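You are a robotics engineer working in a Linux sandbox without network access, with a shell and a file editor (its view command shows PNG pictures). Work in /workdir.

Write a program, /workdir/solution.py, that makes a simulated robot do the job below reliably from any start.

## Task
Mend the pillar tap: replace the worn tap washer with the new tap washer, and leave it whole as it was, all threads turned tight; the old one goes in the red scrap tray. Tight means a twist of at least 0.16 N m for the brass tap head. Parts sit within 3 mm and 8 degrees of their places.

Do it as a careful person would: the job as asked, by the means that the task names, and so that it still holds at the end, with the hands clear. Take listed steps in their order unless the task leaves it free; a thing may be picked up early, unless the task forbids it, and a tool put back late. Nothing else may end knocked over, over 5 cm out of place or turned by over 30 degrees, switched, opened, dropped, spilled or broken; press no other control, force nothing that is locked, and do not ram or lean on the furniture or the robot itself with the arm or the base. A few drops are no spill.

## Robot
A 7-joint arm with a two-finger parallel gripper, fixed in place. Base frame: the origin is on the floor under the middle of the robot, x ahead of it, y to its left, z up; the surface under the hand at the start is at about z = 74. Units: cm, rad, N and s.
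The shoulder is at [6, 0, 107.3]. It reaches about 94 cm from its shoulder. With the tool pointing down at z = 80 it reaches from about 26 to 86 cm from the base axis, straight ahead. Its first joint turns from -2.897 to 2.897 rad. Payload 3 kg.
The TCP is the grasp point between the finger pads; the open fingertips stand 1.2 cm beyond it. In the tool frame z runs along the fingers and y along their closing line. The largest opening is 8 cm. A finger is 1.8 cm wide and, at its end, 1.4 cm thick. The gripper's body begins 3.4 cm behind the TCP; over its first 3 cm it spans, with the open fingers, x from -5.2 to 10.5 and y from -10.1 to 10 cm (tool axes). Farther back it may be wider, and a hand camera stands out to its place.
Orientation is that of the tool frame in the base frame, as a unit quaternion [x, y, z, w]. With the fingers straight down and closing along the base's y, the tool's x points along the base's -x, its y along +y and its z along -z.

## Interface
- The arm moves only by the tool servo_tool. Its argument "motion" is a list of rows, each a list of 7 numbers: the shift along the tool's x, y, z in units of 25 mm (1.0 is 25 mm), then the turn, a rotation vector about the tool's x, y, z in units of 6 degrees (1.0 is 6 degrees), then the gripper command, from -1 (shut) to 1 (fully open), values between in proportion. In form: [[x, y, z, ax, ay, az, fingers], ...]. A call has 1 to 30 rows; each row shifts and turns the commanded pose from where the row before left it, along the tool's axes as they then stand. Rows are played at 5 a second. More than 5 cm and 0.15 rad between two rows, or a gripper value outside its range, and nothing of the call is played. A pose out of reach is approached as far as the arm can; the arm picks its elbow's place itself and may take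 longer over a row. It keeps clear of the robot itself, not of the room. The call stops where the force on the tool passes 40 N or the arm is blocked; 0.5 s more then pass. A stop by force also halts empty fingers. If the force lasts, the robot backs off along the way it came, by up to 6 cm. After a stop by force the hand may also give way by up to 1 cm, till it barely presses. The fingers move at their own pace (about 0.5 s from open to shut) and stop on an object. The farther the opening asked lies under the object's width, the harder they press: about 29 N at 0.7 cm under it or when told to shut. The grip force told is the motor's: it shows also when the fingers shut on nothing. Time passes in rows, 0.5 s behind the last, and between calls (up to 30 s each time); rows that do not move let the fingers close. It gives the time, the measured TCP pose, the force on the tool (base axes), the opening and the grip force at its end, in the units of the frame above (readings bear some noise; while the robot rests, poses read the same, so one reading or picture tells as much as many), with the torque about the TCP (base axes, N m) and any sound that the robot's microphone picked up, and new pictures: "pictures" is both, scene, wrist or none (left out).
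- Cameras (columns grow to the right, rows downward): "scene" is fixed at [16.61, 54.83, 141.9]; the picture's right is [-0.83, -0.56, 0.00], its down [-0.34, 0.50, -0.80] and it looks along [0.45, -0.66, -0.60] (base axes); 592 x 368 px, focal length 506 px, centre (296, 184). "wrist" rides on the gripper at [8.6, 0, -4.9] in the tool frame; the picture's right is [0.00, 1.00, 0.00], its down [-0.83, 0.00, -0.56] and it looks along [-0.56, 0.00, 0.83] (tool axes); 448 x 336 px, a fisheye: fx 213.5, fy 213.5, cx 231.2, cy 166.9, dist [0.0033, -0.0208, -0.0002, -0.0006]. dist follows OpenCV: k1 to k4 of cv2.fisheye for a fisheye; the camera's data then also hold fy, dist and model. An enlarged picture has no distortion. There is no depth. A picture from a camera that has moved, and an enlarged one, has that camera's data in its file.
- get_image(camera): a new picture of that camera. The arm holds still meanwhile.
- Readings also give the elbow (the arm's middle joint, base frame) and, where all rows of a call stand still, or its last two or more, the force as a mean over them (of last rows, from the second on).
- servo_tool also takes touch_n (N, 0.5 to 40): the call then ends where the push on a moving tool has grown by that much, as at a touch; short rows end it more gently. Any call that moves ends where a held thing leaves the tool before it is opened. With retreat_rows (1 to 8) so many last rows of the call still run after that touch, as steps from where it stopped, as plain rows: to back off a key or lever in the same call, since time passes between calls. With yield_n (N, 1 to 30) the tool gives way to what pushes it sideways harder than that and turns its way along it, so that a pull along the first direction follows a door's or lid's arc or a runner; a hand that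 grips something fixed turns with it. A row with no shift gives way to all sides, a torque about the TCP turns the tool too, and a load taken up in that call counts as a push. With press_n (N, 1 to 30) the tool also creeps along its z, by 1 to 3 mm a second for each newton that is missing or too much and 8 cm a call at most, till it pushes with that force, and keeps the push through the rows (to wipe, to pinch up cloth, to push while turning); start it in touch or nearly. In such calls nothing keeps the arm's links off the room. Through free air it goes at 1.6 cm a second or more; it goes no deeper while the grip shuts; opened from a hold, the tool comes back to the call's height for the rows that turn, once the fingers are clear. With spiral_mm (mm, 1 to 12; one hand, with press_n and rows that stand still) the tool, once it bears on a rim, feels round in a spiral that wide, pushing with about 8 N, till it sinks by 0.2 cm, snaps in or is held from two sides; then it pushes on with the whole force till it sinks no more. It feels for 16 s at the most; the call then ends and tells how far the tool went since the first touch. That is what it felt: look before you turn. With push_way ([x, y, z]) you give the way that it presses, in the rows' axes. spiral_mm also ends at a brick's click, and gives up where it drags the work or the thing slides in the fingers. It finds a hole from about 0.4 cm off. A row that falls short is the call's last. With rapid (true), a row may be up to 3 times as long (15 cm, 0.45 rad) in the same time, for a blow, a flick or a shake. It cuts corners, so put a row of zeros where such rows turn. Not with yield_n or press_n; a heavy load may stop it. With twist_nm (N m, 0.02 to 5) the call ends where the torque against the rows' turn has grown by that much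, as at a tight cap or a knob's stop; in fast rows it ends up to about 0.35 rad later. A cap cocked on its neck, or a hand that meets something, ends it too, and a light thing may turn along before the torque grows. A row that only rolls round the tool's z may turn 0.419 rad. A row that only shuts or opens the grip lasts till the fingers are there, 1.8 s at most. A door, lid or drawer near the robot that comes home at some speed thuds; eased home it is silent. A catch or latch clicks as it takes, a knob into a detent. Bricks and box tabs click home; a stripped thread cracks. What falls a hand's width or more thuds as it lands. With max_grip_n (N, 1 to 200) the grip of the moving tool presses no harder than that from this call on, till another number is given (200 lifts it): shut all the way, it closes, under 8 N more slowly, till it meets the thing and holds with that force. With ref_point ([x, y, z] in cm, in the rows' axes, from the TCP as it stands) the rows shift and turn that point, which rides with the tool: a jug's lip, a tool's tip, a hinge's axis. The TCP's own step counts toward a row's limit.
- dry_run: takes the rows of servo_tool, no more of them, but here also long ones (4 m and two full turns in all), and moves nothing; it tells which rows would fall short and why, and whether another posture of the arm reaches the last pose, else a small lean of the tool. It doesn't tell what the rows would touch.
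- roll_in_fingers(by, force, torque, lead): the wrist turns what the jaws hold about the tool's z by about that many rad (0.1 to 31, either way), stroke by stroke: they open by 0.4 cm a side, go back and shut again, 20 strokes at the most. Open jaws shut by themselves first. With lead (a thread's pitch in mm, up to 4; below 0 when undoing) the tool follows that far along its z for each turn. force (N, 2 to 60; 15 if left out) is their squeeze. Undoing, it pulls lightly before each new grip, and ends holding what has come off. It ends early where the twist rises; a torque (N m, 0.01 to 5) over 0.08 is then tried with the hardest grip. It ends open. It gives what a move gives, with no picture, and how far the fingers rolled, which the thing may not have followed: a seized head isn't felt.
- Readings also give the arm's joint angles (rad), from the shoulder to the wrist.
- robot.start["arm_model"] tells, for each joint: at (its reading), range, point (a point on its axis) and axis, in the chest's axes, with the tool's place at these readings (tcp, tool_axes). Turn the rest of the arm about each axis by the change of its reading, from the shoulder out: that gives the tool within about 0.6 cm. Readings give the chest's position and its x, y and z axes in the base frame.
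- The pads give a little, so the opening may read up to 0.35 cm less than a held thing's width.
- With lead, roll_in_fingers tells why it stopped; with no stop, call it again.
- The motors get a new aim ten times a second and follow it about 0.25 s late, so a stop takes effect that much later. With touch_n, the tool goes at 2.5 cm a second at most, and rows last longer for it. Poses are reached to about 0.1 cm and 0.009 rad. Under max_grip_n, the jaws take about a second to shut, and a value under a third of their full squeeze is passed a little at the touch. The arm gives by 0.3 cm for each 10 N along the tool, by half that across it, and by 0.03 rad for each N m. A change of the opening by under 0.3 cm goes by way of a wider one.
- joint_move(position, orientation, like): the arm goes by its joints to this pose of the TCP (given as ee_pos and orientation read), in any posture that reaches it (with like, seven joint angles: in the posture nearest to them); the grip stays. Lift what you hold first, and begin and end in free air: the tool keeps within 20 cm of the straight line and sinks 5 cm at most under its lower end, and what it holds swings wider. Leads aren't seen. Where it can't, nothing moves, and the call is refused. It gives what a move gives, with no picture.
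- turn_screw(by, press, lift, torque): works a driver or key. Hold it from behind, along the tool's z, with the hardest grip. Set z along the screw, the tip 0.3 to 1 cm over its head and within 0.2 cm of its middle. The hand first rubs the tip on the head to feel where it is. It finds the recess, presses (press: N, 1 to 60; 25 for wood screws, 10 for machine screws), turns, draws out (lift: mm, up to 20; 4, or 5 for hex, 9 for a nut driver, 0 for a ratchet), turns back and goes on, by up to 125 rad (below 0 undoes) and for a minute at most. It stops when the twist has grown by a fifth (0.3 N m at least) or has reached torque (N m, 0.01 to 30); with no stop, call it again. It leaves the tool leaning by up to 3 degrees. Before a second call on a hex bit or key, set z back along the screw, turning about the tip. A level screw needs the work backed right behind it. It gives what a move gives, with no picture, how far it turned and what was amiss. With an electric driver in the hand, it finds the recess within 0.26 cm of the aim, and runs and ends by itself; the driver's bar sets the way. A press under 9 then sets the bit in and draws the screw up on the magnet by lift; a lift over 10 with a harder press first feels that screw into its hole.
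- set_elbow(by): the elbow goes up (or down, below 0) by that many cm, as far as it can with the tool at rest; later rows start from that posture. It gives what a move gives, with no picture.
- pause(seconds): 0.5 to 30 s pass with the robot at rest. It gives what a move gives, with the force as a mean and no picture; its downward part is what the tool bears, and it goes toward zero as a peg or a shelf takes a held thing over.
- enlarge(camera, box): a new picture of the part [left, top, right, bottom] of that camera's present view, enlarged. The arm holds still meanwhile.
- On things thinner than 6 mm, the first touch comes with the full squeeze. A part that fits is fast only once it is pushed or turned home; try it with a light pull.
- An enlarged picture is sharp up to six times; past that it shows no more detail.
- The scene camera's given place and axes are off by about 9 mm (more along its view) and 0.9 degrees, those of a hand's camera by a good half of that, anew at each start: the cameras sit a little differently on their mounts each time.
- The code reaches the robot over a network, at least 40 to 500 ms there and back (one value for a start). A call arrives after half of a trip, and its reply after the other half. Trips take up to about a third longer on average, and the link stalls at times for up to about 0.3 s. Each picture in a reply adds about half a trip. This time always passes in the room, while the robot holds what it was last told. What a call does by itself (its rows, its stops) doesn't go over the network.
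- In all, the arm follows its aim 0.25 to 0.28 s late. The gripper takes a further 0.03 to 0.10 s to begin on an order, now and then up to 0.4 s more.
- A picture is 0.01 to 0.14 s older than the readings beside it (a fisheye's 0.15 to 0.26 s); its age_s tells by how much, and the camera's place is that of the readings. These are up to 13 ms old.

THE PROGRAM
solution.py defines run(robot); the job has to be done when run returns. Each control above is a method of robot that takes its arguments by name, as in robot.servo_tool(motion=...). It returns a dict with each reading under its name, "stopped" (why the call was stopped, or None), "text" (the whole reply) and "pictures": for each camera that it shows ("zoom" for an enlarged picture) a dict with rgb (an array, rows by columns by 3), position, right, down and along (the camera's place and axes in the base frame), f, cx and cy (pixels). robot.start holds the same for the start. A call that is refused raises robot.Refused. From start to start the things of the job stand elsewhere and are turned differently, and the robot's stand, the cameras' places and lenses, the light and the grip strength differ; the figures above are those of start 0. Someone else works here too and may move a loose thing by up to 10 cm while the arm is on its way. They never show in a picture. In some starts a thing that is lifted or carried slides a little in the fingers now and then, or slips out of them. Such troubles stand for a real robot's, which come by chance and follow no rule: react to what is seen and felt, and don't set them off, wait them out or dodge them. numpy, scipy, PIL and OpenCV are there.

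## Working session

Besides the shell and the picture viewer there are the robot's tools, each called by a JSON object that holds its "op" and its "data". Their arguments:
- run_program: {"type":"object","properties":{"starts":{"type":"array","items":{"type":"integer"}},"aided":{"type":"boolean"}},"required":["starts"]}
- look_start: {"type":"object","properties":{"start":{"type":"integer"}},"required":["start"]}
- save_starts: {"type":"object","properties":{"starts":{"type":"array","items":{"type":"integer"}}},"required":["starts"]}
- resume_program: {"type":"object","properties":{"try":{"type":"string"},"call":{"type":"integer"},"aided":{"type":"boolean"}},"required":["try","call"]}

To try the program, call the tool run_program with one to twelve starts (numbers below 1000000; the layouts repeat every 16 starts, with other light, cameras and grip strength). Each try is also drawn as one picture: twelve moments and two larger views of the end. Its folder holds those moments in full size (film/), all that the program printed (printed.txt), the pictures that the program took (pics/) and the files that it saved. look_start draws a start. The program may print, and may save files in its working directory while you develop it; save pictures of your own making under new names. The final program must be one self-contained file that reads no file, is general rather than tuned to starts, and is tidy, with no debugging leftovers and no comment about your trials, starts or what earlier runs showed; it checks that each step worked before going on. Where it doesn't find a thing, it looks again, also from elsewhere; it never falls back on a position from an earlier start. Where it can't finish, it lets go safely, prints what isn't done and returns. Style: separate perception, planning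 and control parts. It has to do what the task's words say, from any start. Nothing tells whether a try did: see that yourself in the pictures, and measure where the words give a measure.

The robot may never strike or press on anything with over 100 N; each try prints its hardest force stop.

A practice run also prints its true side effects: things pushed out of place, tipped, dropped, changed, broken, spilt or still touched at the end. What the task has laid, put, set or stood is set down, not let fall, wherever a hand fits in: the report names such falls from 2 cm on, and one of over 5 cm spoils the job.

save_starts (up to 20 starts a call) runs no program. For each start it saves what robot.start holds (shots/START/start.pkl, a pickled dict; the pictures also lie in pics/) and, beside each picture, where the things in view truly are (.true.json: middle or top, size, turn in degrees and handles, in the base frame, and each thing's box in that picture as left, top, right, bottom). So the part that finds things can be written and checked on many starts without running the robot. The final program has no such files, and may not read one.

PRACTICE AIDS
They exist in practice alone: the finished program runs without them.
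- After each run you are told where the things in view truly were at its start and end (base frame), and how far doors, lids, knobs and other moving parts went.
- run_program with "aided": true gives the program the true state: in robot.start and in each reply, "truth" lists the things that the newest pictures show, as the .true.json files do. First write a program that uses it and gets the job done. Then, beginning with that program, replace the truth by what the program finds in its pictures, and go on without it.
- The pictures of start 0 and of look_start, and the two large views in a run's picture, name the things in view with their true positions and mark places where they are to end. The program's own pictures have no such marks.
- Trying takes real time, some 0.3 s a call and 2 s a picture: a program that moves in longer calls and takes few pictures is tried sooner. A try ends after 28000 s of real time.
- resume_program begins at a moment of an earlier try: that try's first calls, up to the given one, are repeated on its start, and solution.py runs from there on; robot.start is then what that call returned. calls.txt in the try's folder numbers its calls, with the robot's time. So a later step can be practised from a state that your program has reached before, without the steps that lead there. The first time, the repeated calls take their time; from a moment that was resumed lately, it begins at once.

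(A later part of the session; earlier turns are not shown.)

View /tmp/m.png

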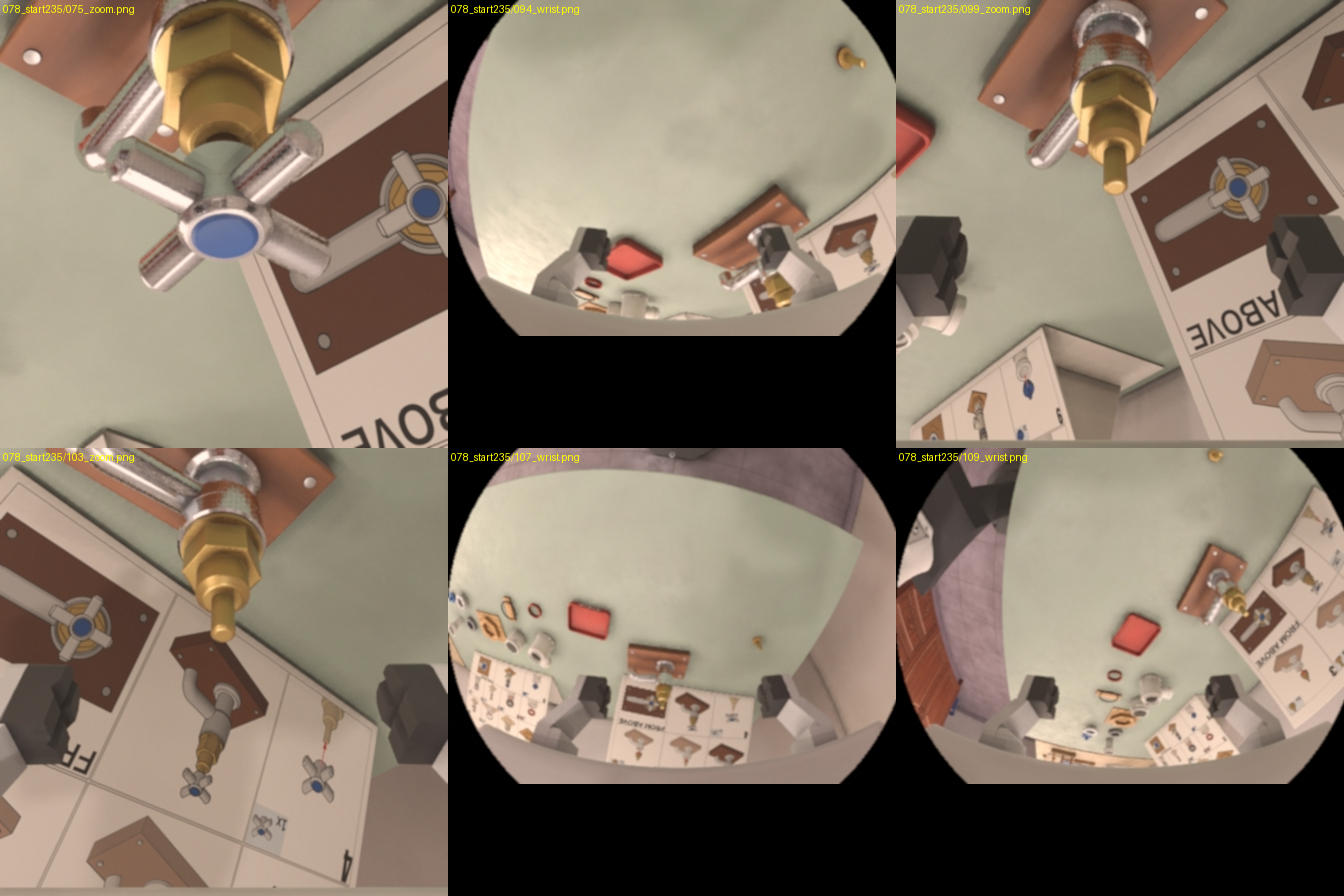

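{"op": "run_program", "data": {"starts": [237,238,239,240,241,242,243,244,245,246,247,248]}}

```text
start 237: the program ran to its end; ended at 830 s after 535 calls; force stops 0; side effects: none; picture: runs/079_start237/film.png
truly, at the start (base frame, cm): new tap washer middle [43.8, 53.2, 75.7], turned -37.0 degrees; brass tap head middle [44.4, 64.2, 85.1], turned -45.0 degrees; cross handle middle [44.4, 64.2, 88.2], turned -45.0 degrees; scrap tray top [49.7, 44.7, 74.4], turned -62.0 degrees; red scrap tray middle [49.7, 44.7, 74.9], turned -62.0 degrees; red seal middle [61.7, 32.7, 74.6], turned -45.0 degrees
truly, at the end (base frame, cm): brass tap head middle [44.4, 64.2, 85.1], turned 77.0 degrees; cross handle middle [44.4, 64.2, 88.2], turned -44.0 degrees; worn tap washer middle [49.6, 44.8, 76.1], turned -55.0 degrees; scrap tray top [49.7, 44.8, 74.4], turned -62.0 degrees; red scrap tray middle [49.7, 44.8, 74.9], turned -62.0 degrees; trap body middle [69.1, 41.5, 77.6], turned 45.0 degrees; red seal middle [61.7, 32.7, 74.6], turned -45.0 degrees; black sealing ring middle [69.2, 26.7, 75.2], turned -45.0 degrees; seal rest middle [69.2, 26.7, 74.5], turned -45.0 degrees; trap bottom middle [76.2, 33.8, 76.6], turned -45.0 degrees
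While trying to take the head out: the part slipped out of the fingers
While trying to screw the head in tight: the tap head has moved
While trying to screw the head in tight: the part slid in the fingers
The tap is mended.

start 238: the program ran to its end; ended at 601 s after 462 calls; force stops 0; side effects: none; picture: runs/079_start238/film.png
truly, at the start (base frame, cm): new tap washer middle [30.6, 48.6, 75.7], turned -93.0 degrees; brass tap head middle [47.9, 53.6, 85.1], turned -45.0 degrees; cross handle middle [47.9, 53.6, 88.2], turned -45.0 degrees; scrap tray top [55.2, 37.4, 74.4], turned -80.0 degrees
truly, at the end (base frame, cm): brass tap head middle [47.9, 53.6, 85.1], turned -45.0 degrees; cross handle middle [47.9, 53.6, 88.2], turned 46.0 degrees; worn tap washer middle [55.2, 37.5, 76.1], turned -45.0 degrees; scrap tray top [55.3, 37.5, 74.4], turned -80.0 degrees; red scrap tray middle [55.3, 37.5, 74.9], turned -80.0 degrees; trap body middle [72.6, 30.9, 77.6], turned 45.0 degrees; red seal middle [65.3, 22.1, 74.6], turned -45.0 degrees; black sealing ring middle [72.7, 16.1, 75.2], turned -45.0 degrees; seal rest middle [72.7, 16.1, 74.5], turned -45.0 degrees; trap bottom middle [79.8, 23.2, 76.6], turned -45.0 degrees
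While trying to take the handle off: the part slipped out of the fingers
While trying to push the handle on: the handle has moved
The tap is mended.

start 239: the program ran to its end; ended at 674 s after 450 calls; force stops 0; side effects: none; picture: runs/079_start239/film.png
truly, at the start (base frame, cm): new tap washer middle [41.9, 67.2, 75.7], turned -18.0 degrees; brass tap head middle [47.9, 53.6, 85.1], turned -45.0 degrees; cross handle middle [47.9, 53.6, 88.2], turned -45.0 degrees; scrap tray top [63.0, 45.6, 74.4], turned -35.0 degrees
truly, at the end (base frame, cm): brass tap head middle [47.9, 53.6, 85.1], turned -45.0 degrees; cross handle middle [47.9, 53.6, 88.2], turned -44.0 degrees; worn tap washer middle [63.0, 45.5, 76.1], turned -72.0 degrees; scrap tray top [63.0, 45.5, 74.4], turned -35.0 degrees; tap leaflet middle [72.2, 61.9, 87.3], turned -45.0 degrees; red scrap tray middle [63.0, 45.5, 74.9], turned -35.0 degrees; trap body middle [72.6, 30.9, 77.6], turned 45.0 degrees; red seal middle [65.3, 22.1, 74.6], turned -45.0 degrees; trap bottom middle [79.8, 23.2, 76.6], turned -45.0 degrees; black sealing ring middle [72.7, 16.1, 75.2], turned -45.0 degrees; seal rest middle [72.7, 16.1, 74.5], turned -45.0 degrees
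While trying to put the new washer in: the new washer has moved
The tap is mended.

start 240: the program ran to its end; ended at 657 s after 451 calls; force stops 1, the hardest at 40 N; side effects: none; picture: runs/079_start240/film.png
truly, at the start (base frame, cm): new tap washer middle [49.8, 14.9, 75.7], turned 68.0 degrees; brass tap head middle [66.8, 9.0, 85.1], turned -90.0 degrees; cross handle middle [66.8, 9.0, 88.2], turned -90.0 degrees; scrap tray top [53.3, 2.9, 74.4], turned -118.0 degrees; red scrap tray middle [53.3, 2.9, 74.9], turned -118.0 degrees
truly, at the end (base frame, cm): brass tap head middle [66.8, 9.0, 85.1], turned -90.0 degrees; cross handle middle [66.8, 9.0, 88.2], turned -90.0 degrees; worn tap washer middle [53.1, 3.0, 76.1], turned -91.0 degrees; scrap tray top [53.3, 2.9, 74.4], turned -118.0 degrees; red scrap tray middle [53.3, 2.9, 74.9], turned -118.0 degrees; trap body middle [68.2, -24.5, 77.6], turned 0.0 degrees; red seal middle [56.8, -25.5, 74.6], turned -90.0 degrees; tap leaflet middle [88.3, 1.7, 87.3], turned -78.0 degrees
While trying to take the head out: the arm was held up (stopped in row 3: the force on the tool passed its limit at 40 N (the readings are from after the stop); the commanded pose is now the measured one)
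While trying to put the new washer in: the new washer has moved
The tap is mended.

start 241: the program ran to its end; ended at 613 s after 426 calls; force stops 0; side effects: none; picture: runs/079_start241/film.png
truly, at the start (base frame, cm): new tap washer middle [62.8, 23.5, 75.7], turned -51.0 degrees; brass tap head middle [66.8, 14.0, 85.1], turned -90.0 degrees; cross handle middle [66.8, 14.0, 88.2], turned -90.0 degrees; scrap tray top [61.9, -5.3, 74.4], turned -117.0 degrees
truly, at the end (base frame, cm): brass tap head middle [66.8, 14.0, 85.1], turned -90.0 degrees; cross handle middle [66.8, 14.0, 88.2], turned -90.0 degrees; worn tap washer middle [62.0, -5.2, 76.1], turned -85.0 degrees; scrap tray top [61.9, -5.3, 74.4], turned -117.0 degrees; red scrap tray middle [61.9, -5.3, 74.9], turned -117.0 degrees; trap body middle [68.2, -19.5, 77.6], turned 0.0 degrees; red seal middle [56.8, -20.5, 74.6], turned -90.0 degrees; tap leaflet middle [86.8, 4.2, 87.3], turned -86.0 degrees; black sealing ring middle [57.8, -30.0, 75.2], turned -90.0 degrees; trap bottom middle [67.8, -30.0, 76.6], turned -90.0 degrees; seal rest middle [57.8, -30.0, 74.5], turned -90.0 degrees
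The tap is mended.

start 242: the program ran to its end; ended at 564 s after 433 calls; force stops 0; side effects: none; picture: runs/079_start242/film.png
truly, at the start (base frame, cm): new tap washer middle [33.6, 54.4, 75.7], turned -133.0 degrees; brass tap head middle [51.5, 50.1, 85.1], turned -45.0 degrees; cross handle middle [51.5, 50.1, 88.2], turned -45.0 degrees; scrap tray top [57.6, 33.7, 74.4], turned -53.0 degrees
truly, at the end (base frame, cm): brass tap head middle [51.5, 50.1, 85.1], turned -47.0 degrees; cross handle middle [51.5, 50.1, 88.2], turned -45.0 degrees; worn tap washer middle [57.7, 33.6, 76.1], turned -59.0 degrees; scrap tray top [57.6, 33.7, 74.4], turned -54.0 degrees; red scrap tray middle [57.6, 33.7, 74.9], turned -54.0 degrees; trap body middle [76.2, 27.4, 77.6], turned 45.0 degrees; red seal middle [68.8, 18.6, 74.6], turned -45.0 degrees; black sealing ring middle [76.2, 12.6, 75.2], turned -45.0 degrees; trap bottom middle [83.3, 19.7, 76.6], turned -45.0 degrees; seal rest middle [76.2, 12.6, 74.5], turned -45.0 degrees; tap leaflet middle [62.7, 72.2, 87.3], turned -48.0 degrees
The tap is mended.

start 243: the program ran to its end; ended at 619 s after 441 calls; force stops 0; side effects: none; picture: runs/079_start243/film.png
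truly, at the start (base frame, cm): new tap washer middle [45.3, 54.3, 75.7], turned 79.0 degrees; brass tap head middle [58.5, 57.1, 85.1], turned -45.0 degrees; cross handle middle [58.5, 57.1, 88.2], turned -45.0 degrees; scrap tray top [53.7, 37.7, 74.4], turned -59.0 degrees
truly, at the end (base frame, cm): brass tap head middle [58.5, 57.1, 85.1], turned -47.0 degrees; cross handle middle [58.5, 57.1, 88.2], turned -45.0 degrees; worn tap washer middle [53.6, 37.7, 76.1], turned -57.0 degrees; scrap tray top [53.7, 37.7, 74.4], turned -59.0 degrees; red scrap tray middle [53.7, 37.7, 74.9], turned -59.0 degrees; red seal middle [75.9, 25.7, 74.6], turned -45.0 degrees; trap body middle [83.3, 34.5, 77.6], turned 45.0 degrees
The tap is mended.

start 244: the program ran to its end; ended at 662 s after 446 calls; force stops 0; side effects: none; picture: runs/079_start244/film.png
truly, at the start (base frame, cm): new tap washer middle [45.9, 43.9, 75.7], turned -61.0 degrees; brass tap head middle [47.9, 53.6, 85.1], turned -45.0 degrees; cross handle middle [47.9, 53.6, 88.2], turned -45.0 degrees; scrap tray top [61.6, 43.3, 74.4], turned -49.0 degrees
truly, at the end (base frame, cm): brass tap head middle [47.9, 53.6, 85.1], turned -47.0 degrees; cross handle middle [47.9, 53.6, 88.2], turned -44.0 degrees; worn tap washer middle [61.5, 43.3, 76.1], turned 34.0 degrees; scrap tray top [61.6, 43.3, 74.4], turned -49.0 degrees; red scrap tray middle [61.6, 43.3, 74.9], turned -49.0 degrees; trap body middle [72.6, 30.9, 77.6], turned 45.0 degrees; red seal middle [65.3, 22.1, 74.6], turned -45.0 degrees; trap bottom middle [79.8, 23.2, 76.6], turned -45.0 degrees; tap leaflet middle [57.9, 74.1, 87.3], turned -40.0 degrees; black sealing ring middle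 [72.7, 16.1, 75.2], turned -45.0 degrees; seal rest middle [72.7, 16.1, 74.5], turned -45.0 degrees
The tap is mended.

start 245: the program ran to its end; ended at 713 s after 452 calls; force stops 0; side effects: none; picture: runs/079_start245/film.png
truly, at the start (base frame, cm): new tap washer middle [77.5, 23.4, 75.7], turned -39.0 degrees; brass tap head middle [66.8, 34.0, 85.1], turned -90.0 degrees; cross handle middle [66.8, 34.0, 88.2], turned -90.0 degrees; scrap tray top [47.5, 28.6, 74.4], turned 103.0 degrees; red scrap tray middle [47.5, 28.6, 74.9], turned 103.0 degrees
truly, at the end (base frame, cm): brass tap head middle [66.8, 34.0, 85.1], turned -90.0 degrees; cross handle middle [66.8, 34.0, 88.2], turned -90.0 degrees; worn tap washer middle [47.5, 28.6, 76.1], turned -89.0 degrees; scrap tray top [47.6, 28.6, 74.4], turned 103.0 degrees; red scrap tray middle [47.6, 28.6, 74.9], turned 103.0 degrees; red seal middle [56.8, -0.5, 74.6], turned -90.0 degrees; trap body middle [68.2, 0.5, 77.6], turned 0.0 degrees
While trying to push the handle on: the part slipped out of the fingers
The tap is mended.

start 246: the program ran to its end; ended at 1130 s after 795 calls; force stops 0; side effects: none; picture: runs/079_start246/film.png
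truly, at the start (base frame, cm): new tap washer middle [38.4, 61.8, 75.7], turned -128.0 degrees; brass tap head middle [47.9, 67.7, 85.1], turned -45.0 degrees; cross handle middle [47.9, 67.7, 88.2], turned -45.0 degrees; scrap tray top [44.2, 47.5, 74.4], turned -23.0 degrees; red scrap tray middle [44.2, 47.5, 74.9], turned -23.0 degrees
truly, at the end (base frame, cm): brass tap head middle [47.9, 67.7, 85.1], turned -164.0 degrees; cross handle middle [47.9, 67.7, 88.2], turned -45.0 degrees; worn tap washer middle [44.1, 47.6, 76.1], turned -55.0 degrees; scrap tray top [44.3, 47.5, 74.4], turned -23.0 degrees; red scrap tray middle [44.3, 47.5, 74.9], turned -23.0 degrees; red seal middle [65.3, 36.3, 74.6], turned -45.0 degrees; trap body middle [72.6, 45.1, 77.6], turned 45.0 degrees
While trying to take the head out: the part slid in the fingers
While trying to take the head out: the part slipped out of the fingers
While trying to screw the head in tight: the part slid in the fingers
While trying to screw the head in tight: the part slipped out of the fingers
While trying to screw the head in tight: the part slipped out of the fingers
While trying to screw the head in tight: the part slipped out of the fingers
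The tap is mended.

start 247: the program ran to its end; ended at 637 s after 427 calls; force stops 0; side effects: none; picture: runs/079_start247/film.png
truly, at the start (base frame, cm): new tap washer middle [53.0, 17.7, 75.7], turned -16.0 degrees; brass tap head middle [66.8, 9.0, 85.1], turned -90.0 degrees; cross handle middle [66.8, 9.0, 88.2], turned -90.0 degrees; scrap tray top [49.8, 1.2, 74.4], turned -117.0 degrees; red scrap tray middle [49.8, 1.2, 74.9], turned -117.0 degrees; red seal middle [56.8, -25.5, 74.6], turned -90.0 degrees
truly, at the end (base frame, cm): brass tap head middle [66.8, 9.0, 85.1], turned -90.0 degrees; cross handle middle [66.8, 9.0, 88.2], turned -90.0 degrees; worn tap washer middle [49.8, 1.3, 76.1], turned -90.0 degrees; scrap tray top [49.8, 1.2, 74.4], turned -117.0 degrees; red scrap tray middle [49.8, 1.2, 74.9], turned -117.0 degrees; red seal middle [56.8, -25.5, 74.6], turned -90.0 degrees; trap body middle [68.2, -24.5, 77.6], turned 0.0 degrees
The tap is mended.

start 248: the program ran to its end; ended at 667 s after 438 calls; force stops 0; side effects: none; picture: runs/079_start248/film.png
truly, at the start (base frame, cm): new tap washer middle [41.3, 54.6, 75.7], turned 171.0 degrees; brass tap head middle [51.5, 50.1, 85.1], turned -45.0 degrees; cross handle middle [51.5, 50.1, 88.2], turned -45.0 degrees; scrap tray top [49.2, 35.3, 74.4], turned -40.0 degrees
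truly, at the end (base frame, cm): brass tap head middle [51.5, 50.1, 85.1], turned -46.0 degrees; cross handle middle [51.5, 50.1, 88.2], turned -45.0 degrees; worn tap washer middle [49.1, 35.4, 76.1], turned -52.0 degrees; scrap tray top [49.2, 35.3, 74.4], turned -40.0 degrees; red scrap tray middle [49.2, 35.3, 74.9], turned -40.0 degrees; tap leaflet middle [64.1, 60.4, 87.3], turned -50.0 degrees; trap body middle [76.2, 27.4, 77.6], turned 45.0 degrees; red seal middle [68.8, 18.6, 74.6], turned -45.0 degrees
The tap is mended.
```

View /workdir/runs/079_start246/film.png

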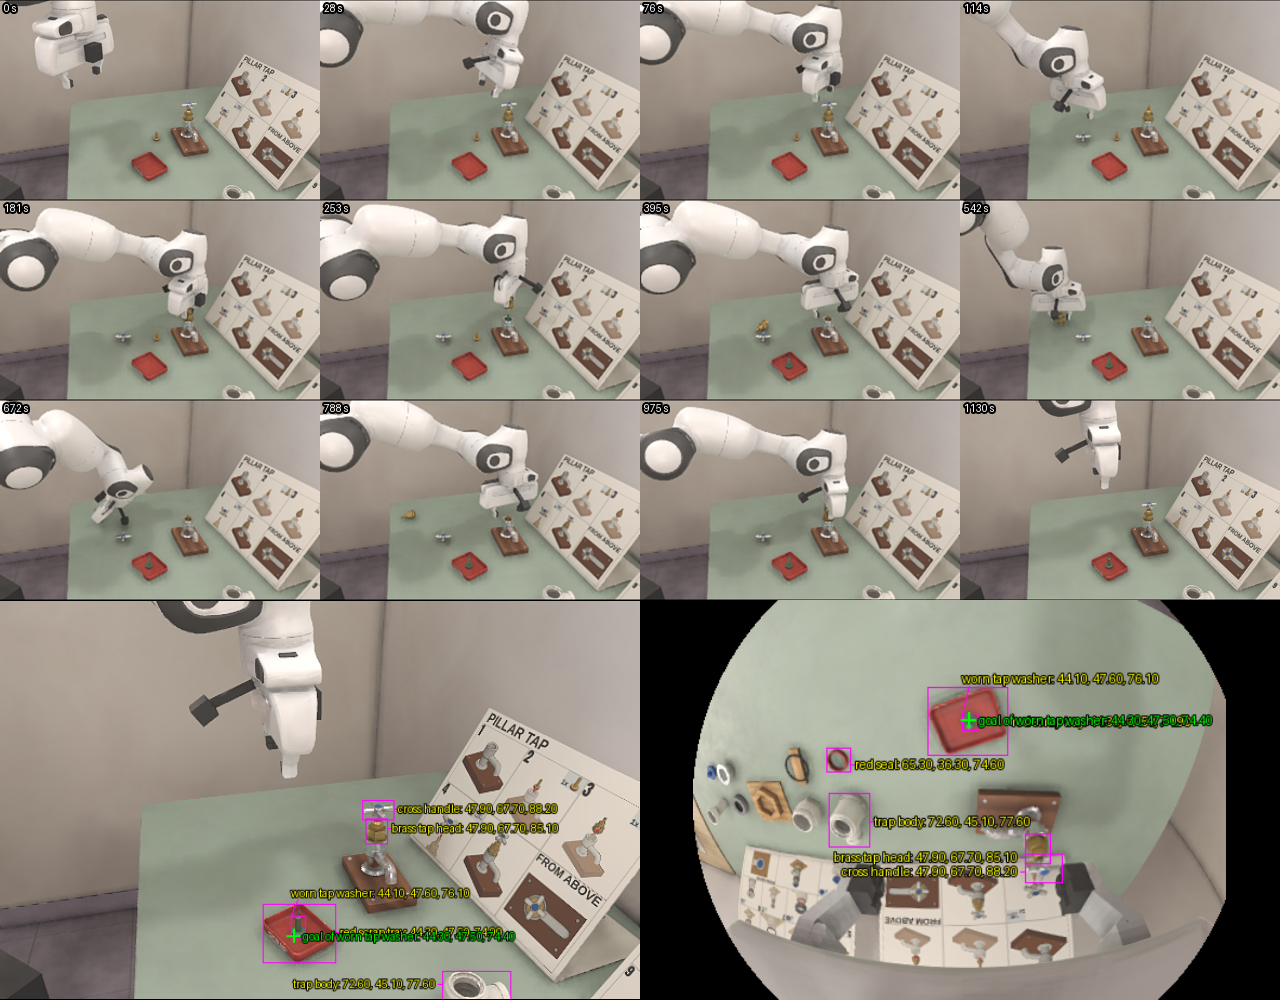

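View /workdir/runs/079_start240/film.png

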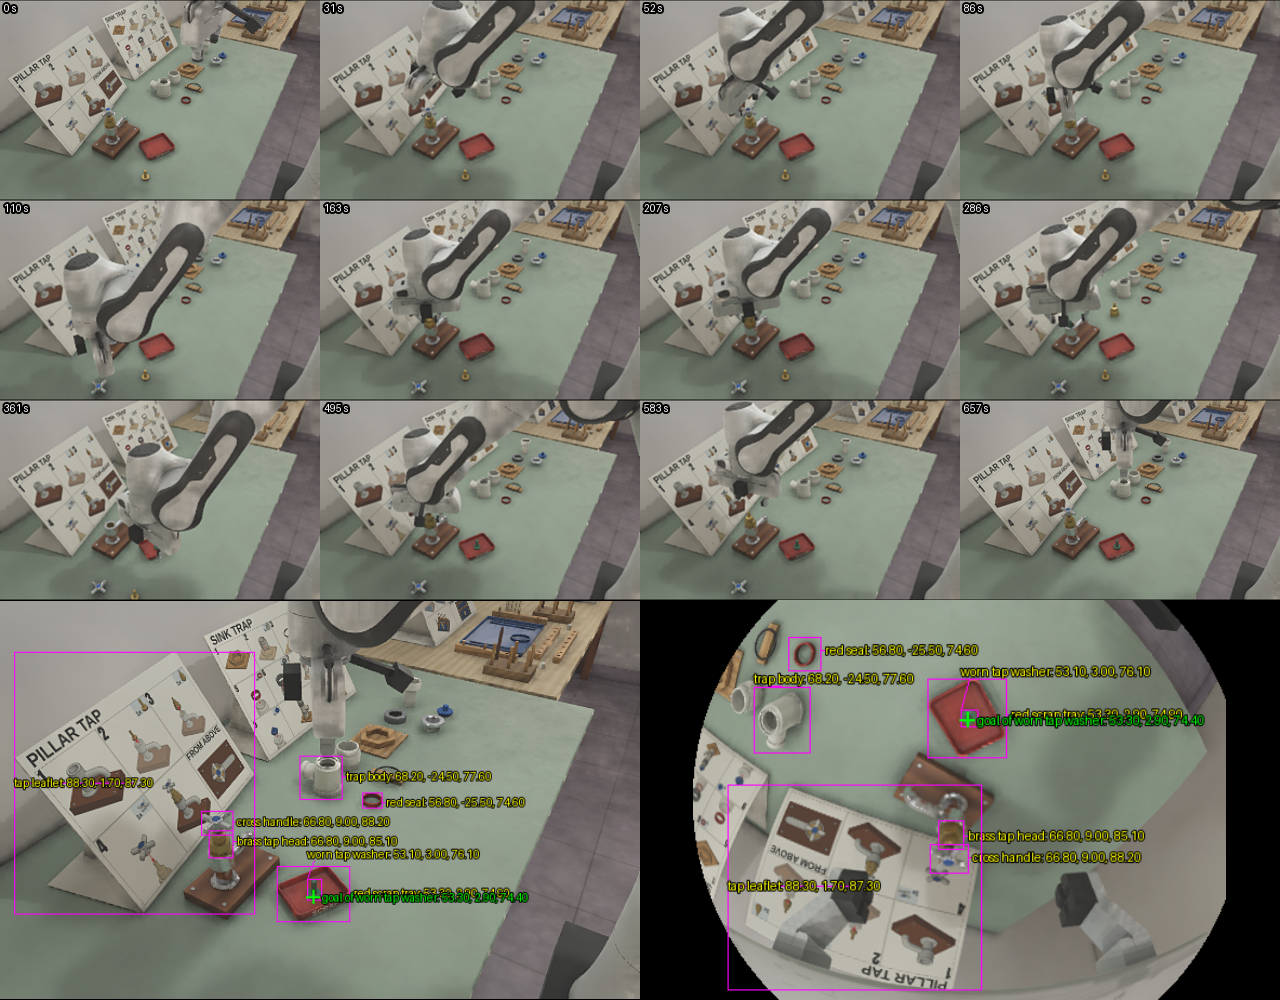

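```bash
cd /workdir && cmp solution.py dev/sol_070.py && cmp solution.py runs/079_start248/solution.py && echo unchanged
D=$(ls -d runs/070_* runs/078_* runs/079_*); echo "tries: $(echo $D | wc -w)"
echo "mended: $(for d in $D; do grep -l 'The tap is mended' $d/printed.txt; done | wc -l)"
echo "with slip-out: $(for d in $D; do grep -l 'slipped out' $d/printed.txt; done | wc -l)"
echo "slip-out and mended: $(for d in $D; do grep -q 'slipped out' $d/printed.txt && grep -l 'The tap is mended' $d/printed.txt; done | wc -l)"
echo "held up:"; for d in $D; do grep -l 'held up' $d/printed.txt; done
echo "not done:"; for d in $D; do grep -l 'Not done' $d/printed.txt; done
grep -nE 'truth|pickle|[^.]open\(|imwrite|imread|np\.load|np\.save|TODO' solution.py; grep -n 'print(' solution.py; sed -n 1,30p solution.py
```

```text
unchanged
tries: 36
mended: 33
with slip-out: 15
slip-out and mended: 13
held up:
runs/079_start240/printed.txt
not done:
runs/070_start219/printed.txt
runs/078_start1102/printed.txt
runs/078_start235/printed.txt
897:    def is_open(self, points):
956:        doubts = [gap(place, near) + 60 * np.mean(view.shows(part.colour, around) | ~self.is_open(around))
1228:    def open(self, width):
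1305:            print("Not done: " + "; ".join(name for name, _ in steps) if steps else "The tap is mended.")
1316:                print(f"While trying to {name}: {trouble}")
1353:                print(f"While letting go: {trouble}")
"""Mends the pillar tap.

Handle off, head out, worn washer into the scrap tray, new washer in, head screwed
tight, handle on. The file has five parts: geometry, perception, planning, control
and the job. Units are cm, rad, N and N m; places are in the base frame.
"""
import functools
import itertools
from dataclasses import dataclass

import cv2
import numpy as np
from scipy.optimize import least_squares
from scipy.spatial.transform import Rotation

# ======================================================================== geometry

DEG = np.pi / 180
UP = np.array([0.0, 0.0, 1.0])
FINGERS_DOWN = np.diag([-1.0, 1.0, -1.0])
WRIST_RANGE = (-105 * DEG, 195 * DEG)   # the tool's yaw, from the line of the arm


def rotation(vector):
    return Rotation.from_rotvec(vector).as_matrix()


def heading(angle):
    return np.array([np.cos(angle), np.sin(angle), 0.0])
```

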